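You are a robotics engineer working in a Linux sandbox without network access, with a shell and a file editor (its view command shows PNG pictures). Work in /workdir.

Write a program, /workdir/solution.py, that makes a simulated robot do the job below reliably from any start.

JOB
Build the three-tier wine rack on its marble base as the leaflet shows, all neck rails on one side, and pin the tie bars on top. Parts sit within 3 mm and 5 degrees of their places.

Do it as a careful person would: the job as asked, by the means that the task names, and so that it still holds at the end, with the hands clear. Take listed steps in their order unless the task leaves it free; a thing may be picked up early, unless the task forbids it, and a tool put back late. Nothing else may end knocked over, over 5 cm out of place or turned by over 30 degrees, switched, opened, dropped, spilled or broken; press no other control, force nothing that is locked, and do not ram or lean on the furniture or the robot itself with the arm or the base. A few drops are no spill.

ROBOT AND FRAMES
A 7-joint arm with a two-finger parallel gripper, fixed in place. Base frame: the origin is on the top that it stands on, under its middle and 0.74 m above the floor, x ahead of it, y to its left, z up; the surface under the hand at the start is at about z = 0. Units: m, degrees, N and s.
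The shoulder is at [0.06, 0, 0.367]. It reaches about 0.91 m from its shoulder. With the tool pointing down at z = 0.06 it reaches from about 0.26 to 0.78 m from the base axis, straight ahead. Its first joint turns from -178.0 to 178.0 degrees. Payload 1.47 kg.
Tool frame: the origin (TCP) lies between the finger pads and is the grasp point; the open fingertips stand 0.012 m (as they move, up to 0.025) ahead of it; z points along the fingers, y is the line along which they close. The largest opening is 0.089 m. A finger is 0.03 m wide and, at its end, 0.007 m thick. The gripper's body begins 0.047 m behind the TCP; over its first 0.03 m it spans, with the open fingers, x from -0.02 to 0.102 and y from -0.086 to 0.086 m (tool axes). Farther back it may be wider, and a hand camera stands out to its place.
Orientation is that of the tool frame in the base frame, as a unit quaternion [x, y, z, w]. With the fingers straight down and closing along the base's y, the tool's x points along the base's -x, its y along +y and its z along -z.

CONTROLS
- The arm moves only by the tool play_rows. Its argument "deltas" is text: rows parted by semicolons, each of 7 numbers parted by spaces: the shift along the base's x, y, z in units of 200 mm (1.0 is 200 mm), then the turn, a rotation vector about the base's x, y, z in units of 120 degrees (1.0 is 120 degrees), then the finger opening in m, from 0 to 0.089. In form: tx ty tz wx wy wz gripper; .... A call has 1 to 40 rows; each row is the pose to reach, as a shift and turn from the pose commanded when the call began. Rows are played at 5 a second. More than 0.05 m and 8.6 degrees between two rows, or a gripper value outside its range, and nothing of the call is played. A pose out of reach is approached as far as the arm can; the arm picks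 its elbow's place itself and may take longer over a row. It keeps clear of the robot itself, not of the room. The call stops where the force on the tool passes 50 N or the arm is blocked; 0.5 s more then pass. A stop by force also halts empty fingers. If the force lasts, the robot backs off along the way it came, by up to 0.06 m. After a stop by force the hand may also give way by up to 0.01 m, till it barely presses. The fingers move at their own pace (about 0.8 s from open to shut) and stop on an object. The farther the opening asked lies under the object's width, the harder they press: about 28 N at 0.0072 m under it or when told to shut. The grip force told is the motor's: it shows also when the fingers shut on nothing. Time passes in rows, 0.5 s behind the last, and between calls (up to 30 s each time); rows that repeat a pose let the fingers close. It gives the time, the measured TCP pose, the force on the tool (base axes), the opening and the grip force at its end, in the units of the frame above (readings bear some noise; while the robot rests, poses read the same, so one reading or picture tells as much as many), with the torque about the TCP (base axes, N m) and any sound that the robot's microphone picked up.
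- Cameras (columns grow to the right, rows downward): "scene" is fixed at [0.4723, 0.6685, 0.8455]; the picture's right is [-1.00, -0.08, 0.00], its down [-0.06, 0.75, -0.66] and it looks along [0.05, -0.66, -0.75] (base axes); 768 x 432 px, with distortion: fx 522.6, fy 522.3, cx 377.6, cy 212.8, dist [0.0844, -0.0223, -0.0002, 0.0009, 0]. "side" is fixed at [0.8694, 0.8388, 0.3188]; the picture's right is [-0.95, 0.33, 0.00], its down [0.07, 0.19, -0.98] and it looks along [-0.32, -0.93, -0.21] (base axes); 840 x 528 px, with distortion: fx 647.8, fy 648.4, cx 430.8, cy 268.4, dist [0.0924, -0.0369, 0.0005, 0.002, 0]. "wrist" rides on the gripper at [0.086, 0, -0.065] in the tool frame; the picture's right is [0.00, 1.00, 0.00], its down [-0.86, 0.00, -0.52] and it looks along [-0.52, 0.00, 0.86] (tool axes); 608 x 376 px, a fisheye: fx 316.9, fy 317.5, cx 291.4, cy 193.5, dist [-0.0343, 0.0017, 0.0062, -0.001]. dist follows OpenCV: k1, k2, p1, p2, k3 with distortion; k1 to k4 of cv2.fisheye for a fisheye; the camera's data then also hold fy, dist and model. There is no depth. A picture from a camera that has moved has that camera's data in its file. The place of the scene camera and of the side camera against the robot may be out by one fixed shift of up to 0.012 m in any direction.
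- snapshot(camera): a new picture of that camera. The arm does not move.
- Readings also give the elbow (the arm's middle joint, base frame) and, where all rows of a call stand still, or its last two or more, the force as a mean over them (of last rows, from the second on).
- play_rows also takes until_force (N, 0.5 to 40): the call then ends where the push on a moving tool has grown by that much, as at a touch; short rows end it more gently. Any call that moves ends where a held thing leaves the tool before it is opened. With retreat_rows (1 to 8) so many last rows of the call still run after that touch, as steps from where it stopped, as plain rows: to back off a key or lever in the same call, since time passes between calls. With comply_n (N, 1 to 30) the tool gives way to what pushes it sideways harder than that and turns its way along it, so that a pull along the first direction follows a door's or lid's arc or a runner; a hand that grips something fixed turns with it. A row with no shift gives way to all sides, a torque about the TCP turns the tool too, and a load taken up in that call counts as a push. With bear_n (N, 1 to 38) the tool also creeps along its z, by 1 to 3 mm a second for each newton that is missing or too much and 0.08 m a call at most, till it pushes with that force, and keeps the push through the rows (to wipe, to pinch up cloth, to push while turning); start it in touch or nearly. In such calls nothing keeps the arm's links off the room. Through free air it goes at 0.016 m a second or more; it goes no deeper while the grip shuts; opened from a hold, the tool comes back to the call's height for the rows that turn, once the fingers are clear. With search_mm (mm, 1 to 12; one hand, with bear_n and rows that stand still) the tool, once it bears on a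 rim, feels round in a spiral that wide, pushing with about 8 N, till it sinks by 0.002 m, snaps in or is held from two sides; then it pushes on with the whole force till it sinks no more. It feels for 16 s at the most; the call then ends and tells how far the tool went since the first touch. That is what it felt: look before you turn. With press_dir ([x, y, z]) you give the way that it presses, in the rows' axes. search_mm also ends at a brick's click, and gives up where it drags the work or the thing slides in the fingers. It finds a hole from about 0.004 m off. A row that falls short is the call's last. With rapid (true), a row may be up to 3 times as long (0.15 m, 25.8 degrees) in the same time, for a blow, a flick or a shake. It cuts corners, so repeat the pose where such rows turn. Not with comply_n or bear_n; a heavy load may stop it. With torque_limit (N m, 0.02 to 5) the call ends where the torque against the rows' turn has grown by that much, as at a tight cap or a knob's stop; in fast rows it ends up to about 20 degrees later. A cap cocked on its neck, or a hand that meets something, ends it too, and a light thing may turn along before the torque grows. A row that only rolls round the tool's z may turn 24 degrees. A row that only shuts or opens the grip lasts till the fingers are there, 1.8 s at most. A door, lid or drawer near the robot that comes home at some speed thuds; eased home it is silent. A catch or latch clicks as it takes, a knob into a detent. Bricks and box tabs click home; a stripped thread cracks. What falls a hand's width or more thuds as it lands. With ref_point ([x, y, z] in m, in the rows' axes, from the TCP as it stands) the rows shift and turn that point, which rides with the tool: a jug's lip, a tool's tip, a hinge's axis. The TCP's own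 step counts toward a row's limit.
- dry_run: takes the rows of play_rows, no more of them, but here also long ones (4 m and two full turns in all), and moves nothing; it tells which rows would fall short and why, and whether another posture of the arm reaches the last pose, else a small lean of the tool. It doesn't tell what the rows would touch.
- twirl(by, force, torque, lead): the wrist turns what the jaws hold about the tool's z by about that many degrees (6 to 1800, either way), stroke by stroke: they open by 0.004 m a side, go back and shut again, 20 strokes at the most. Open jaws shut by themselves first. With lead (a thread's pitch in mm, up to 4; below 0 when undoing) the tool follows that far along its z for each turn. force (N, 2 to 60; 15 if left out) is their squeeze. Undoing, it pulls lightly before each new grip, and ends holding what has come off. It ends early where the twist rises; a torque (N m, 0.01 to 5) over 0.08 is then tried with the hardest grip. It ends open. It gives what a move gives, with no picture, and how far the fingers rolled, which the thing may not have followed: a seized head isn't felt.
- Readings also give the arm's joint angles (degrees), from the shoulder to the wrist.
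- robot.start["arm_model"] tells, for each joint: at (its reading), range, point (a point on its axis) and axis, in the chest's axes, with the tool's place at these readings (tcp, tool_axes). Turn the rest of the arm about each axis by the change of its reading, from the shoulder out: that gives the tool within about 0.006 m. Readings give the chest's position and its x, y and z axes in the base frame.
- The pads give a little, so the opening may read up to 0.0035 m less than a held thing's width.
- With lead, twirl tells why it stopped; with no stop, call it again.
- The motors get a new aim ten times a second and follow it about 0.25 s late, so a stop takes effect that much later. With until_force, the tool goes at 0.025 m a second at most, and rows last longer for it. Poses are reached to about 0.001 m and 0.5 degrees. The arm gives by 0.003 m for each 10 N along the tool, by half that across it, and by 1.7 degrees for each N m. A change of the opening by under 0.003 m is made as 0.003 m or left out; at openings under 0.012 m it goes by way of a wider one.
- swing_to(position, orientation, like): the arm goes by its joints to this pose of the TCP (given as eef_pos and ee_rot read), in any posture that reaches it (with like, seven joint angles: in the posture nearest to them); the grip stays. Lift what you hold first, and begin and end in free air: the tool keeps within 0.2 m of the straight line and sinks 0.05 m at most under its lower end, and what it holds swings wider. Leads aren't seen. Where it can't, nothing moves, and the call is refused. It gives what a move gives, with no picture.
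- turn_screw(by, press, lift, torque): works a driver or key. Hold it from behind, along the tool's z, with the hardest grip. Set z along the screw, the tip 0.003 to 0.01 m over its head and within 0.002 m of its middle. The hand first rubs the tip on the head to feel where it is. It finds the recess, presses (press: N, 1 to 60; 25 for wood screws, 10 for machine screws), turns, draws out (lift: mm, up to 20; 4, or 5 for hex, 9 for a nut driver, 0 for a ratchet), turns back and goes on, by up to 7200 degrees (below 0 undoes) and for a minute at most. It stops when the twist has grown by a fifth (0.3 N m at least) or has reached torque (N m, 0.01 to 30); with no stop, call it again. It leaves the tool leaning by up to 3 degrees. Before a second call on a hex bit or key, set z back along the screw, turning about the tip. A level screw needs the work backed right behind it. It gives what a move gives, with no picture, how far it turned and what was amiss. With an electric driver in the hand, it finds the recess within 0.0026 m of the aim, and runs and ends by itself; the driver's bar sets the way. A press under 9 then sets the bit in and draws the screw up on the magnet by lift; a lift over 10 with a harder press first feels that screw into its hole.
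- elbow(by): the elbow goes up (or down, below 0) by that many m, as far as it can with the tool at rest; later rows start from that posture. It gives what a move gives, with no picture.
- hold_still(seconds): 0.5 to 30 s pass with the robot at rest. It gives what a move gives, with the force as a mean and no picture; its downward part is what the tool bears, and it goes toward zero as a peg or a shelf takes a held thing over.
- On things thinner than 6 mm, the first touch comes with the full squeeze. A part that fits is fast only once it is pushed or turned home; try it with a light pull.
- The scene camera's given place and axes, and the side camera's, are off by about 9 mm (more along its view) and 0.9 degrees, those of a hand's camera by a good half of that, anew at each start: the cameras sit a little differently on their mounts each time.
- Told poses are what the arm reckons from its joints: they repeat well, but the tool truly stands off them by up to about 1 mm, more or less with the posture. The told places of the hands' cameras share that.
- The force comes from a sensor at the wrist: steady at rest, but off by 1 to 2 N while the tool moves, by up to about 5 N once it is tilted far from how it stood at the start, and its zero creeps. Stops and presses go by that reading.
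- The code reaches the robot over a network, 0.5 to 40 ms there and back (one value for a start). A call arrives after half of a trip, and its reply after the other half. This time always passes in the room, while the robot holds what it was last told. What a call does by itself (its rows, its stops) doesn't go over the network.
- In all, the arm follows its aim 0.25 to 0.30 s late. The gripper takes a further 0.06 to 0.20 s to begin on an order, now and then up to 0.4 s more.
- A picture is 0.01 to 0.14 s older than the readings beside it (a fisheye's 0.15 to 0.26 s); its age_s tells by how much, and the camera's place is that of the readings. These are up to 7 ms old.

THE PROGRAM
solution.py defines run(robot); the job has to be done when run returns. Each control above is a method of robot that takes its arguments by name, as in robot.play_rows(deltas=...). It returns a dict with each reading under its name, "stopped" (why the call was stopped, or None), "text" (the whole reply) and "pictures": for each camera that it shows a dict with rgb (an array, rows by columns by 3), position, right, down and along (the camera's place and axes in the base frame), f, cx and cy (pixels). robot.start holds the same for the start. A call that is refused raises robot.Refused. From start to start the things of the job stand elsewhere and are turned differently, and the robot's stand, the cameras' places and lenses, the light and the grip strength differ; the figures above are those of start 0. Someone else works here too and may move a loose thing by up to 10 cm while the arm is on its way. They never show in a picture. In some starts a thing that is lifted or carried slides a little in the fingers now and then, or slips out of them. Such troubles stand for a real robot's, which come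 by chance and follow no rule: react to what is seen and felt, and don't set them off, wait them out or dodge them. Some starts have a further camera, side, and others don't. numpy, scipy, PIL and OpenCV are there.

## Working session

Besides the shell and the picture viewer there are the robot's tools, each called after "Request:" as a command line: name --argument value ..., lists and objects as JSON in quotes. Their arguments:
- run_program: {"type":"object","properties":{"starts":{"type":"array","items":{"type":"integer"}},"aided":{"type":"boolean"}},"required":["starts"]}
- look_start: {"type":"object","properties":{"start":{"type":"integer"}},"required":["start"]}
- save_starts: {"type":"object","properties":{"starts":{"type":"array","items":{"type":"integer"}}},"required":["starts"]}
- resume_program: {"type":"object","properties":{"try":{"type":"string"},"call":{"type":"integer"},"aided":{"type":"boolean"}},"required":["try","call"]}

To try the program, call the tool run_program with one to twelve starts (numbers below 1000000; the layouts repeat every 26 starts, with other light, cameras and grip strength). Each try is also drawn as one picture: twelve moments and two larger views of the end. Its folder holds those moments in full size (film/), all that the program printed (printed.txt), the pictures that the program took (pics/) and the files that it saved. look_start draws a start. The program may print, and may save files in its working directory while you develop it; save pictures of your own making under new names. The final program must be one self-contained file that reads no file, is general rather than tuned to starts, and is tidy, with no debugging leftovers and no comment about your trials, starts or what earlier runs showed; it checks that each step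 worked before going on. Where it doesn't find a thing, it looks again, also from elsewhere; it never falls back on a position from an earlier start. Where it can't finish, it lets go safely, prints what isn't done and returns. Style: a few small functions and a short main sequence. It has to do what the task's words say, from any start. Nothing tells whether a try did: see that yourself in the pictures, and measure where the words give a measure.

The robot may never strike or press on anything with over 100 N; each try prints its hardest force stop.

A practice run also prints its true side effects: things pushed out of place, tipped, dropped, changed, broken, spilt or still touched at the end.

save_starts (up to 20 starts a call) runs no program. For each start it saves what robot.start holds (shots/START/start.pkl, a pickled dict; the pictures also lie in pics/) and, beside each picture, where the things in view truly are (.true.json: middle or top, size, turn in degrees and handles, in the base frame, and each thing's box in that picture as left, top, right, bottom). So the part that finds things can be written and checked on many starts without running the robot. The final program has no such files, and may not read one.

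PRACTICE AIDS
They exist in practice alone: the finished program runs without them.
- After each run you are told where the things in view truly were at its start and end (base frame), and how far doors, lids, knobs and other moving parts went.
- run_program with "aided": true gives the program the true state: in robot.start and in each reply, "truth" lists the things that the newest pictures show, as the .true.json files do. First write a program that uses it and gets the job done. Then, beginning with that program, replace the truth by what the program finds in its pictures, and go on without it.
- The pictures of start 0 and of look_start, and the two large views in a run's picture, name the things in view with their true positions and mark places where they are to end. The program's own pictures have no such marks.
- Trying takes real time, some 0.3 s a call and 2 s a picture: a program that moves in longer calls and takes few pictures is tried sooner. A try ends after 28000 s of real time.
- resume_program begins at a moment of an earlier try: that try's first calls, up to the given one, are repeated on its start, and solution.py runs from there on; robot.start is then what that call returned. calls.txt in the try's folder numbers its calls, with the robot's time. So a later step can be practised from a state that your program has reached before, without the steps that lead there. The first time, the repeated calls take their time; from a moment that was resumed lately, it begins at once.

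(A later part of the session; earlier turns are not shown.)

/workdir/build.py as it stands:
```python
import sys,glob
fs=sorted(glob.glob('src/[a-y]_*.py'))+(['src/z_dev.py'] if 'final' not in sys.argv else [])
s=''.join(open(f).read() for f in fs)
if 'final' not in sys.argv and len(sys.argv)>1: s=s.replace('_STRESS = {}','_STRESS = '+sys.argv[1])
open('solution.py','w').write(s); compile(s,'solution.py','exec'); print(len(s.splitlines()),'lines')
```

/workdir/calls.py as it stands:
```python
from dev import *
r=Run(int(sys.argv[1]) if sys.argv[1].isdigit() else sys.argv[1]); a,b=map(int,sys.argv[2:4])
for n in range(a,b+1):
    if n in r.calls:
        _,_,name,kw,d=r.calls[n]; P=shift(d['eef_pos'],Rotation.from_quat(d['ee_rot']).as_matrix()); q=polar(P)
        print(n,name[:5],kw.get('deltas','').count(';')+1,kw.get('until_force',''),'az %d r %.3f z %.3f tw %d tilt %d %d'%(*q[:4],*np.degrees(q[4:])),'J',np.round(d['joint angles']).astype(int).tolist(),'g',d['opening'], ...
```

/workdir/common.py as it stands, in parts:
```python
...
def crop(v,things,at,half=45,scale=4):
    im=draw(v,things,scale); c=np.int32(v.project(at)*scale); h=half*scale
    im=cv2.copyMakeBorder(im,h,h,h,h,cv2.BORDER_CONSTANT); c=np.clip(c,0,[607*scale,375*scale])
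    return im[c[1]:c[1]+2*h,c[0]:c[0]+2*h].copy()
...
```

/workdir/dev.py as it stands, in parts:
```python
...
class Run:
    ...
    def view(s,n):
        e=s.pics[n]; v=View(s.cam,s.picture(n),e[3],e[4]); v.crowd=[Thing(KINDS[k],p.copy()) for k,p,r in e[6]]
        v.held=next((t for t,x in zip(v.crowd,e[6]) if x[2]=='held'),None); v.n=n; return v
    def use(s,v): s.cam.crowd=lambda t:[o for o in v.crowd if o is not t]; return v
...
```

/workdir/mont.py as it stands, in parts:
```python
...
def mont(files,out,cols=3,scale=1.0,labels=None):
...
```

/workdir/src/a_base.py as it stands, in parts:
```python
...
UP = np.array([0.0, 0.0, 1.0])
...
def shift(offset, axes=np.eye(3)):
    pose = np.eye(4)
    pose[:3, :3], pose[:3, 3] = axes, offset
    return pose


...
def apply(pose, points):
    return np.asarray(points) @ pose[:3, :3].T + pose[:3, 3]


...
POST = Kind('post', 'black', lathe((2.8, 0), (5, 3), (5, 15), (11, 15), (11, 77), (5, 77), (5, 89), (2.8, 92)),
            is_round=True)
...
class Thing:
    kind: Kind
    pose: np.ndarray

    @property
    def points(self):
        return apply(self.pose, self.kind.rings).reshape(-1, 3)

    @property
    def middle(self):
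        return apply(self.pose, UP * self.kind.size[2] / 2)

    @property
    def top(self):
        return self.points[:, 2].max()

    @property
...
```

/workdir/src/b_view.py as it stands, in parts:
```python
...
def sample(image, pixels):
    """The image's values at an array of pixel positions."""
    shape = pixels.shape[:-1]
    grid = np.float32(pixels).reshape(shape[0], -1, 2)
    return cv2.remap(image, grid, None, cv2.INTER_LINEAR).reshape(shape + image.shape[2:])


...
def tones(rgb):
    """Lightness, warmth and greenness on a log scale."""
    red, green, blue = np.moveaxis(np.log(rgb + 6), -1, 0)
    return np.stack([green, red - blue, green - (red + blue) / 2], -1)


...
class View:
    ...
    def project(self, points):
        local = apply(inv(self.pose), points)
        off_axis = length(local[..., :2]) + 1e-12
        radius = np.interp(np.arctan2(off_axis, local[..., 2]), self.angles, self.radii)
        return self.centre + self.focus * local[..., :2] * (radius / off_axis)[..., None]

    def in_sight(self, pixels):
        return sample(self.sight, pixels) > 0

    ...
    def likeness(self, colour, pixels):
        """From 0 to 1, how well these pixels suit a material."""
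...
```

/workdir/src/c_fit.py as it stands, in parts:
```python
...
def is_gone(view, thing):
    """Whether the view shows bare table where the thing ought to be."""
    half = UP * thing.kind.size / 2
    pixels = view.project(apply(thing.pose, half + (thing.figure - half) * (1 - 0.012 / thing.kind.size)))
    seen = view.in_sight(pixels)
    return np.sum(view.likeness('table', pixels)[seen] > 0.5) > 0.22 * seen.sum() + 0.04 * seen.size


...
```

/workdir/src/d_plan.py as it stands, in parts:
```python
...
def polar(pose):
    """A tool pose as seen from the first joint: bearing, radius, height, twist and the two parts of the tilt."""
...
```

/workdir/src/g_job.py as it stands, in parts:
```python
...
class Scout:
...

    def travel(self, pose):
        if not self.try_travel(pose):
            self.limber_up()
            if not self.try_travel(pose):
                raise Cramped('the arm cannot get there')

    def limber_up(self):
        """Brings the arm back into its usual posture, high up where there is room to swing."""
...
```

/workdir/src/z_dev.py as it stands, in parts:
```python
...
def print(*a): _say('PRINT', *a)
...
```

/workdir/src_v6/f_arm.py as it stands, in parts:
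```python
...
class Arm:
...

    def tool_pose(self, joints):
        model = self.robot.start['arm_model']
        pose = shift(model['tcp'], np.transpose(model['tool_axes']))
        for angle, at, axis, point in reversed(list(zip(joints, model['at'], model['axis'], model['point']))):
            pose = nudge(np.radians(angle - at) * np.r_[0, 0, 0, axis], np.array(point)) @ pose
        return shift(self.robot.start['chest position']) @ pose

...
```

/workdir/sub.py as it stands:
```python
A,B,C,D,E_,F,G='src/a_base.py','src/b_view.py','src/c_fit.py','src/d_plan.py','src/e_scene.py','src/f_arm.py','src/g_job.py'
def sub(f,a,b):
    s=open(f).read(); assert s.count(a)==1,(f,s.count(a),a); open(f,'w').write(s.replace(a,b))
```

View /workdir/v/a.png

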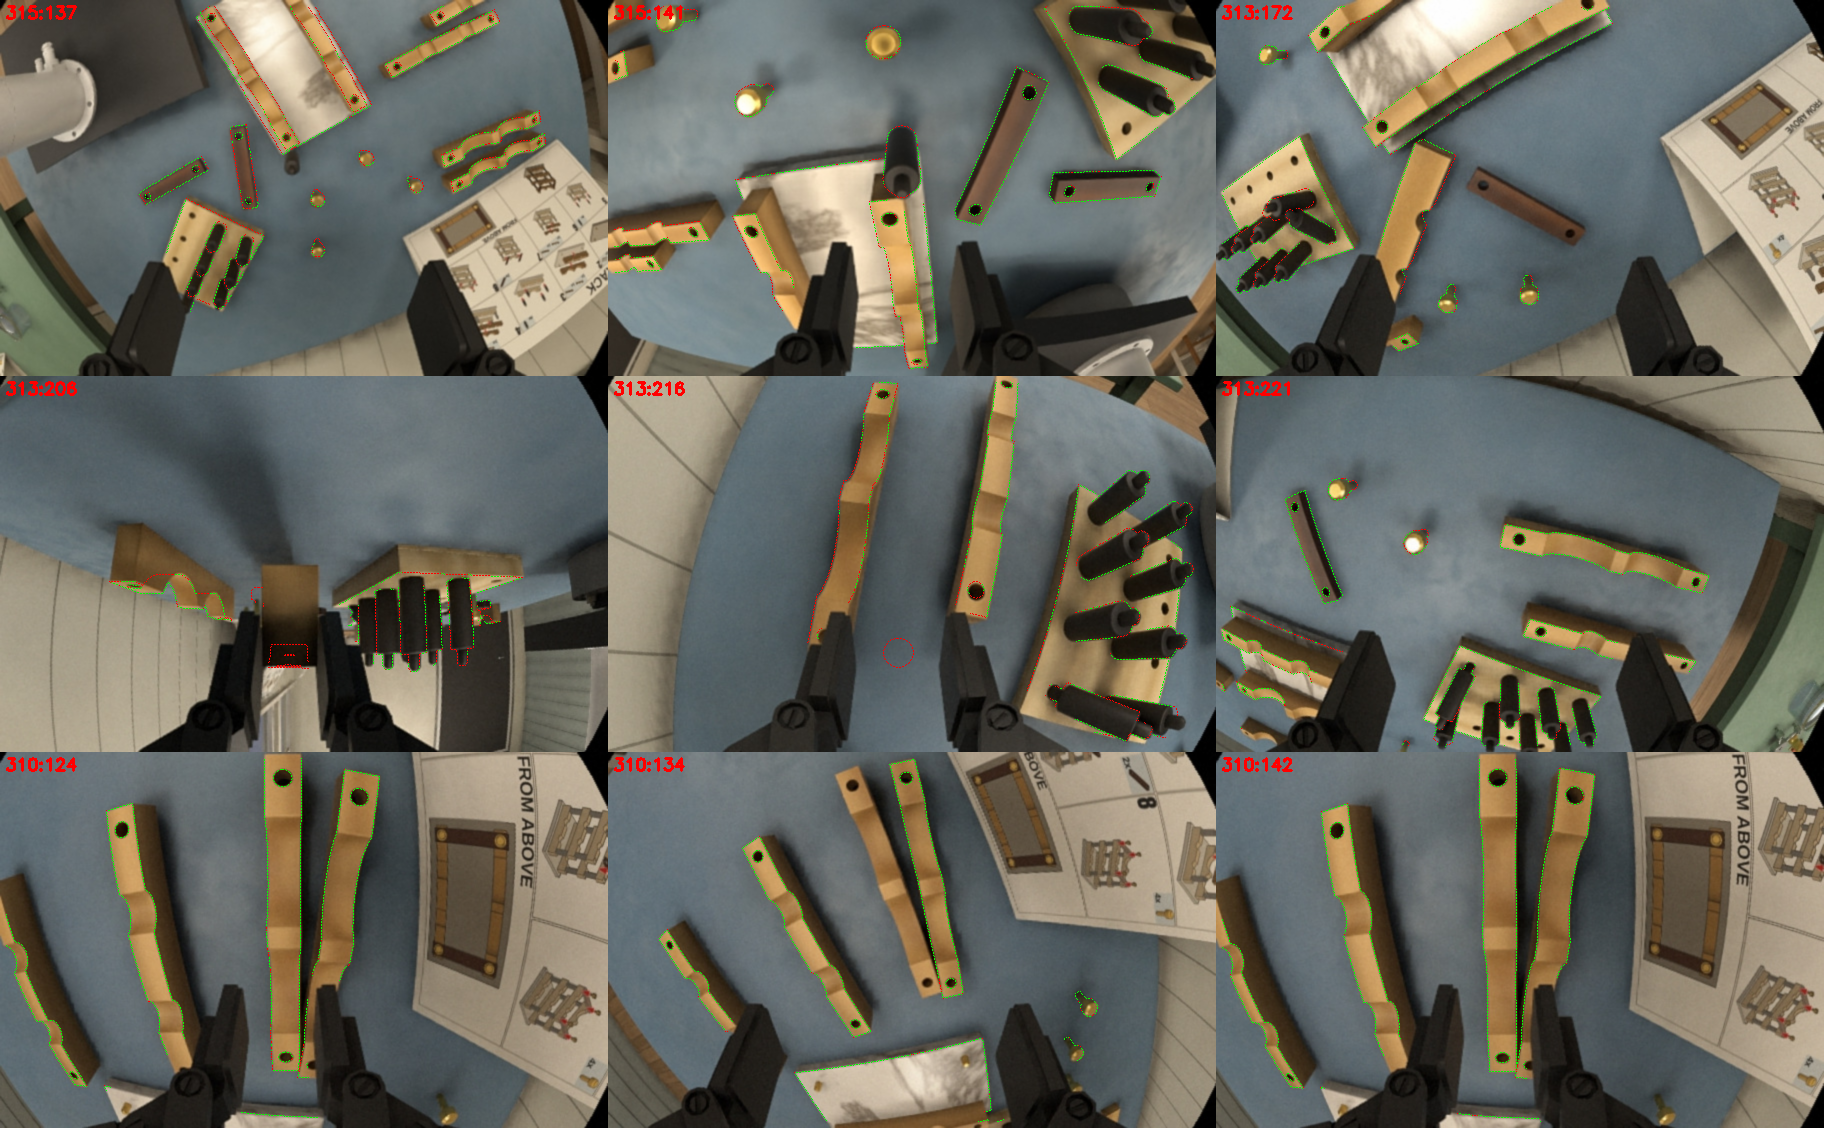

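```bash
cd /workdir; python3 calls.py 310 222 243 | cut -c1-170; python3 - <<'E'
from dev import *
r=Run(313); ns=[n for n in r.pics if 137<=n<=216]; at=np.array([0.1136,-0.4904,0.022]); I=[];Lb=[]
for n in ns:
    v=r.use(r.view(n))
    if v.in_sight(v.project(at[None]))[0] or n>200: I.append(crop(v,v.crowd,at,50,3)); Lb.append(n)
mont(I,'v/a.png',6,labels=Lb)
r=Run(315); v=r.use(r.view(141))
for t in v.crowd:
    if t.kind is POST:
        half = UP * t.kind.size / 2
        pixels = v.project(apply(t.pose, half + (t.figure - half) * (1 - 0.012 / t.kind.size))); seen=v.in_sight(pixels)
        if seen.any(): print(np.round(t.middle,2), np.mean(v.likeness('table', pixels)[seen]>0.5).round(2), np.percentile(tones(sample(v.rgb,pixels))[seen]-v.camera.table,[10,50,90],axis=0).T.round(2).tolist())
E
```

```text
222 play_ 3  az 7 r 0.443 z 0.171 tw 43 tilt -31 32 J [-143, -39, 158, 96, -11, 85, -31] g 0.0402  
223 play_ 21 15 az 7 r 0.444 z 0.137 tw 43 tilt -31 32 J [-136, -45, 150, 96, -5, 81, -34] g 0.0402  
224 play_ 3  az 7 r 0.444 z 0.137 tw 43 tilt -31 32 J [-136, -45, 150, 96, -5, 81, -34] g 0.0402  
225 play_ 3  az 7 r 0.444 z 0.137 tw 43 tilt -31 32 J [-136, -45, 150, 96, -5, 81, -34] g 0.0515  
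226 play_ 5  az 7 r 0.443 z 0.182 tw 43 tilt -31 32 J [-136, -40, 149, 95, -6, 86, -35] g 0.0515  
227 play_ 22  az 7 r 0.439 z 0.307 tw 108 tilt -32 -13 J [-128, 8, 151, 133, -46, 59, -66] g 0.0515  
228 play_ 12  az 7 r 0.421 z 0.286 tw 133 tilt -31 -31 J [-127, 19, 150, 150, -74, 50, -66] g 0.0515  
229 elbow 1  az 7 r 0.421 z 0.286 tw 133 tilt -31 -31 J [-127, 19, 150, 150, -74, 50, -66] g 0.0515  ['row 1']
230 play_ 2  az 7 r 0.421 z 0.286 tw 133 tilt -31 -31 J [-127, 19, 150, 150, -74, 50, -66] g 0.0515  
231 play_ 3  az 7 r 0.421 z 0.286 tw 133 tilt -31 -31 J [-127, 19, 150, 150, -74, 50, -66] g 0.0363  
233 play_ 22 6 az 7 r 0.422 z 0.182 tw 133 tilt -32 -30 J [-123, -3, 143, 149, -87, 36, -44] g 0.0363  
234 play_ 14 6 az 7 r 0.422 z 0.124 tw 133 tilt -32 -30 J [-127, -17, 146, 145, -96, 29, -28] g 0.0363  
235 play_ 3  az 7 r 0.422 z 0.124 tw 133 tilt -32 -30 J [-127, -17, 146, 145, -96, 29, -28] g 0.0218  
236 play_ 13  az 7 r 0.421 z 0.286 tw 133 tilt -32 -30 J [-125, 18, 148, 149, -74, 51, -66] g 0.0218  
237 play_ 22  az -31 r 0.471 z 0.208 tw 49 tilt -37 -19 J [-146, -15, 127, 135, -52, 38, 7] g 0.0218  
238 play_ 22  az -71 r 0.510 z 0.126 tw -38 tilt -42 -7 J [-175, -66, 114, 118, 25, 39, 42] g 0.0218  
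239 play_ 16  az -78 r 0.515 z 0.111 tw -53 tilt -42 -4 J [-175, -112, 91, 109, 73, 74, 32] g 0.0218  ['row 4 (row 4: joint 1 at its end (1 is at the shoulder); short by 
240 play_ 22  az -38 r 0.420 z 0.500 tw 0 tilt 0 10 J [-149, -43, 70, 84, 36, 117, -33] g 0.0218  
241 elbow 1  az -38 r 0.420 z 0.500 tw 0 tilt 0 10 J [-127, -4, 85, 87, 4, 104, -4] g 0.0218  ['row 1']
242 play_ 2  az -38 r 0.420 z 0.500 tw 0 tilt 0 10 J [-128, -4, 85, 87, 4, 104, -4] g 0.0218  
243 swing 1  az -38 r 0.502 z 0.428 tw 0 tilt 0 -30 J [-38, -17, -1, 130, 0, 36, 0] g 0.0218  
[0.4  0.17 0.05] 0.0 [[-1.39, -1.27, -1.12], [0.35, 0.42, 0.49], [-0.03, -0.0, 0.03]]
[0.36 0.13 0.05] 0.0 [[-1.67, -1.47, -1.26], [0.33, 0.47, 0.74], [-0.02, 0.01, 0.05]]
[0.4  0.09 0.05] 0.0 [[-1.64, -1.56, -1.46], [0.6, 0.78, 0.96], [0.01, 0.06, 0.11]]
[0.28 0.29 0.05] 0.45 [[-1.33, -1.17, -0.8], [0.19, 0.22, 0.43], [-0.02, -0.01, 0.01]]
```

View /workdir/v/a.png

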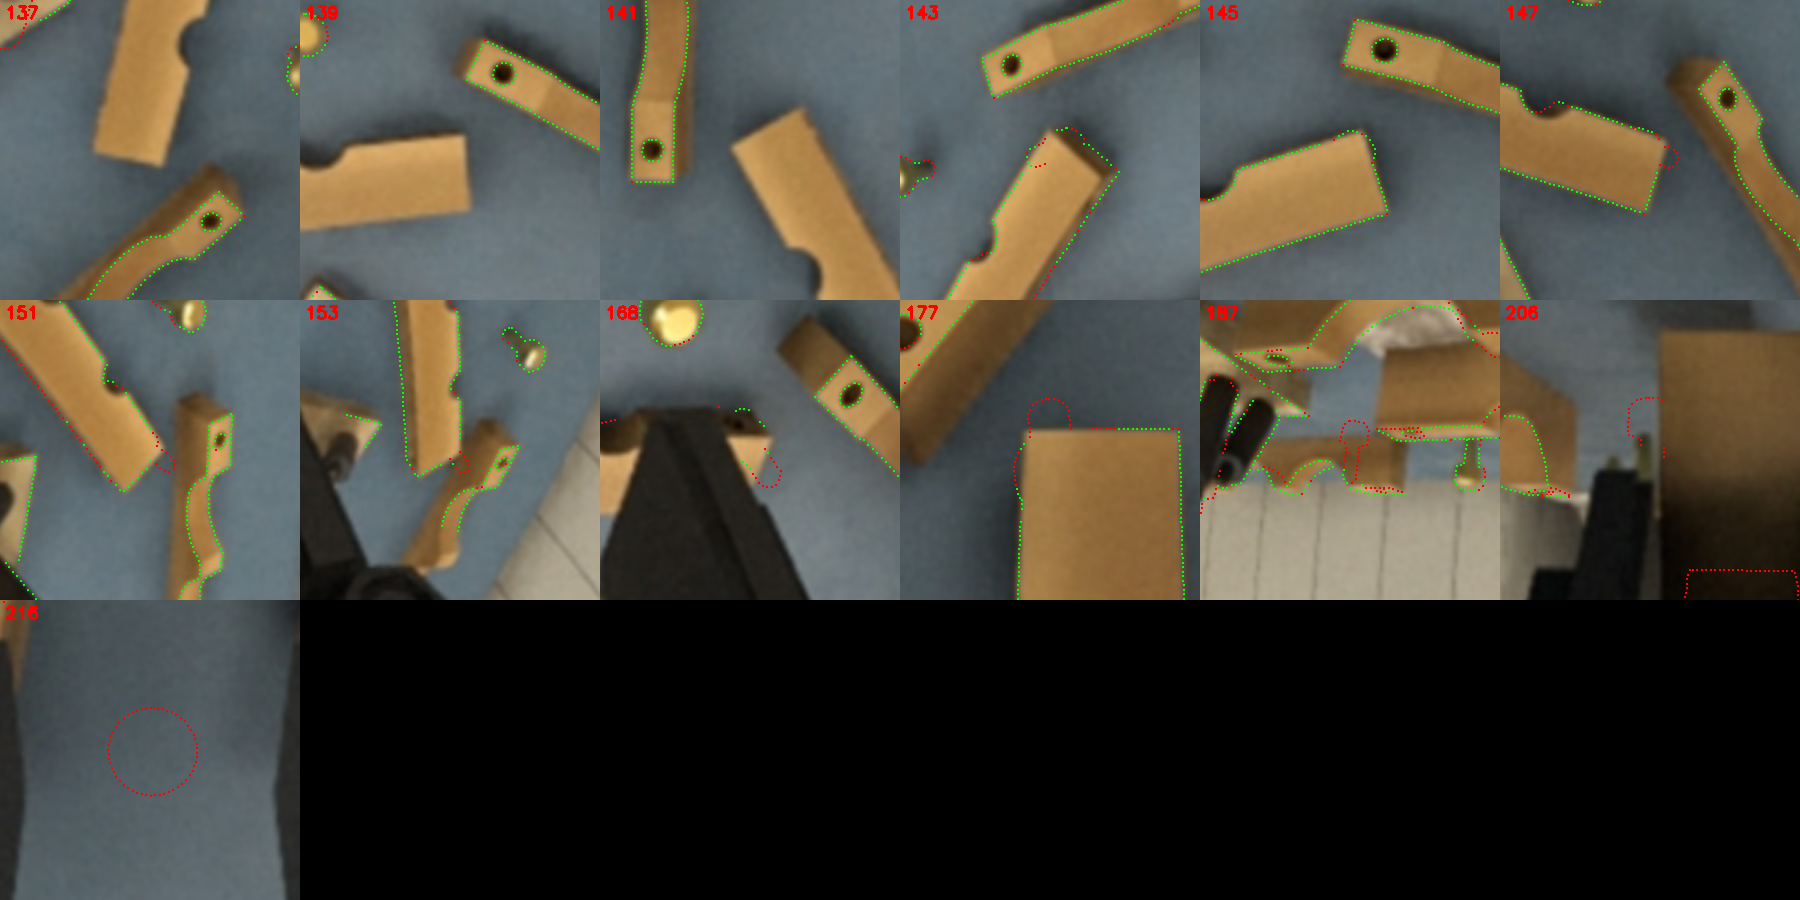

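```bash
cd /workdir; cat > t49.py <<'E'
from dev import *
for d in sorted(glob.glob('runs/02[278]_start*')):
    r=Run(d[5:]); on=None; out=[]; low=1
    for n,e in r.calls.items():
        J=e[4]['joint angles']; m=abs(J[2])>100; 
        if n>6 and e[4]['elbow'][2]<low: low,lown=e[4]['elbow'][2],n
        if m and not on: on=n; p=polar(shift(e[4]['eef_pos'],Rotation.from_quat(e[4]['ee_rot']).as_matrix())); why_='%s r%.2f z%.2f tw%d J2 %d'%(e[2][:4],p[1],p[2],p[3],J[1])
        if not m and on: out.append('%d-%d %s'%(on,n,why_)); on=None
    if on: out.append('%d-end %s'%(on,why_))
    if out or low<0.36: print(d[-3:],'low %.2f@%d'%(low,lown),' | '.join(out[:4]),len(out))
E
python3 t49.py
```

```text
286 low 0.36@939 666-669 play r0.24 z0.13 tw96 J2 33 | 1017-1038 play r0.41 z0.13 tw55 J2 -46 | 1137-1167 play r0.54 z0.10 tw71 J2 -64 3
287 low 0.40@97 534-end play r0.25 z0.12 tw-50 J2 -35 1
290 low 0.35@70  0
292 low 0.38@61 2-6 play r0.42 z0.48 tw-20 J2 12 | 404-481 play r0.35 z0.15 tw8 J2 -41 2
295 low 0.36@98 473-481 play r0.36 z0.13 tw7 J2 -21 | 482-512 play r0.53 z0.08 tw88 J2 -43 2
296 low 0.34@96 382-462 play r0.63 z0.13 tw88 J2 -70 | 474-480 play r0.46 z0.45 tw0 J2 27 | 1041-end play r0.42 z0.17 tw-123 J2 -39 3
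297 low 0.33@64  0
299 low 0.35@294 201-210 play r0.42 z0.18 tw24 J2 -16 1
301 low 0.34@76 345-350 play r0.32 z0.10 tw-124 J2 -30 1
302 low 0.36@87 245-246 play r0.25 z0.22 tw19 J2 73 1
303 low 0.33@72  0
304 low 0.41@147 1301-end play r0.53 z0.36 tw0 J2 -12 1
305 low 0.37@88 2-6 play r0.42 z0.48 tw-20 J2 12 | 420-422 play r0.34 z0.04 tw-78 J2 -27 2
306 low 0.34@300  0
307 low 0.37@79 289-331 play r0.45 z0.13 tw89 J2 -27 1
308 low 0.35@76  0
309 low 0.35@80 2-6 play r0.42 z0.48 tw-14 J2 9 1
310 low 0.26@239 218-239 play r0.44 z0.18 tw43 J2 -65 1
314 low 0.35@95  0
316 low 0.34@84  0
317 low 0.35@133  0
321 low 0.35@99  0
```

```bash
cd /workdir; python3 - <<'E'
from sub import *
sub(C,'''    """Whether the view shows bare table where the thing ought to be."""''','''    """Whether the view shows bare table where the thing ought to be; a black thing takes on the table's tint itself."""''')
sub(C,'''    return np.sum(view.likeness('table', pixels)[seen] > 0.5) > 0.22 * seen.sum() + 0.04 * seen.size
''','''    bare = np.sum(view.likeness('table', pixels)[seen] > 0.5)
    return thing.kind.colour != 'black' and bare > 0.22 * seen.sum() + 0.04 * seen.size
''')
sub(F,'''    def tool_pose(self, joints):''','''    @property
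    def shoulder_flipped(self):
        return abs(self.joints[2]) > 100

    def tool_pose(self, joints):''')
sub(G,'''    def travel(self, pose):
''','''    def travel(self, pose):
        if self.arm.shoulder_flipped and not self.arm.load:
            with suppress(Cramped):
                self.limber_up()
''')
E
python3 build.py "{'most':3,'post':0.1,'pin':0.3,'tie bar':0.4,'neck rail':0.08,'belly rail':0.08,'share':(0.02,0.95)}"
```

```text
1631 lines
```

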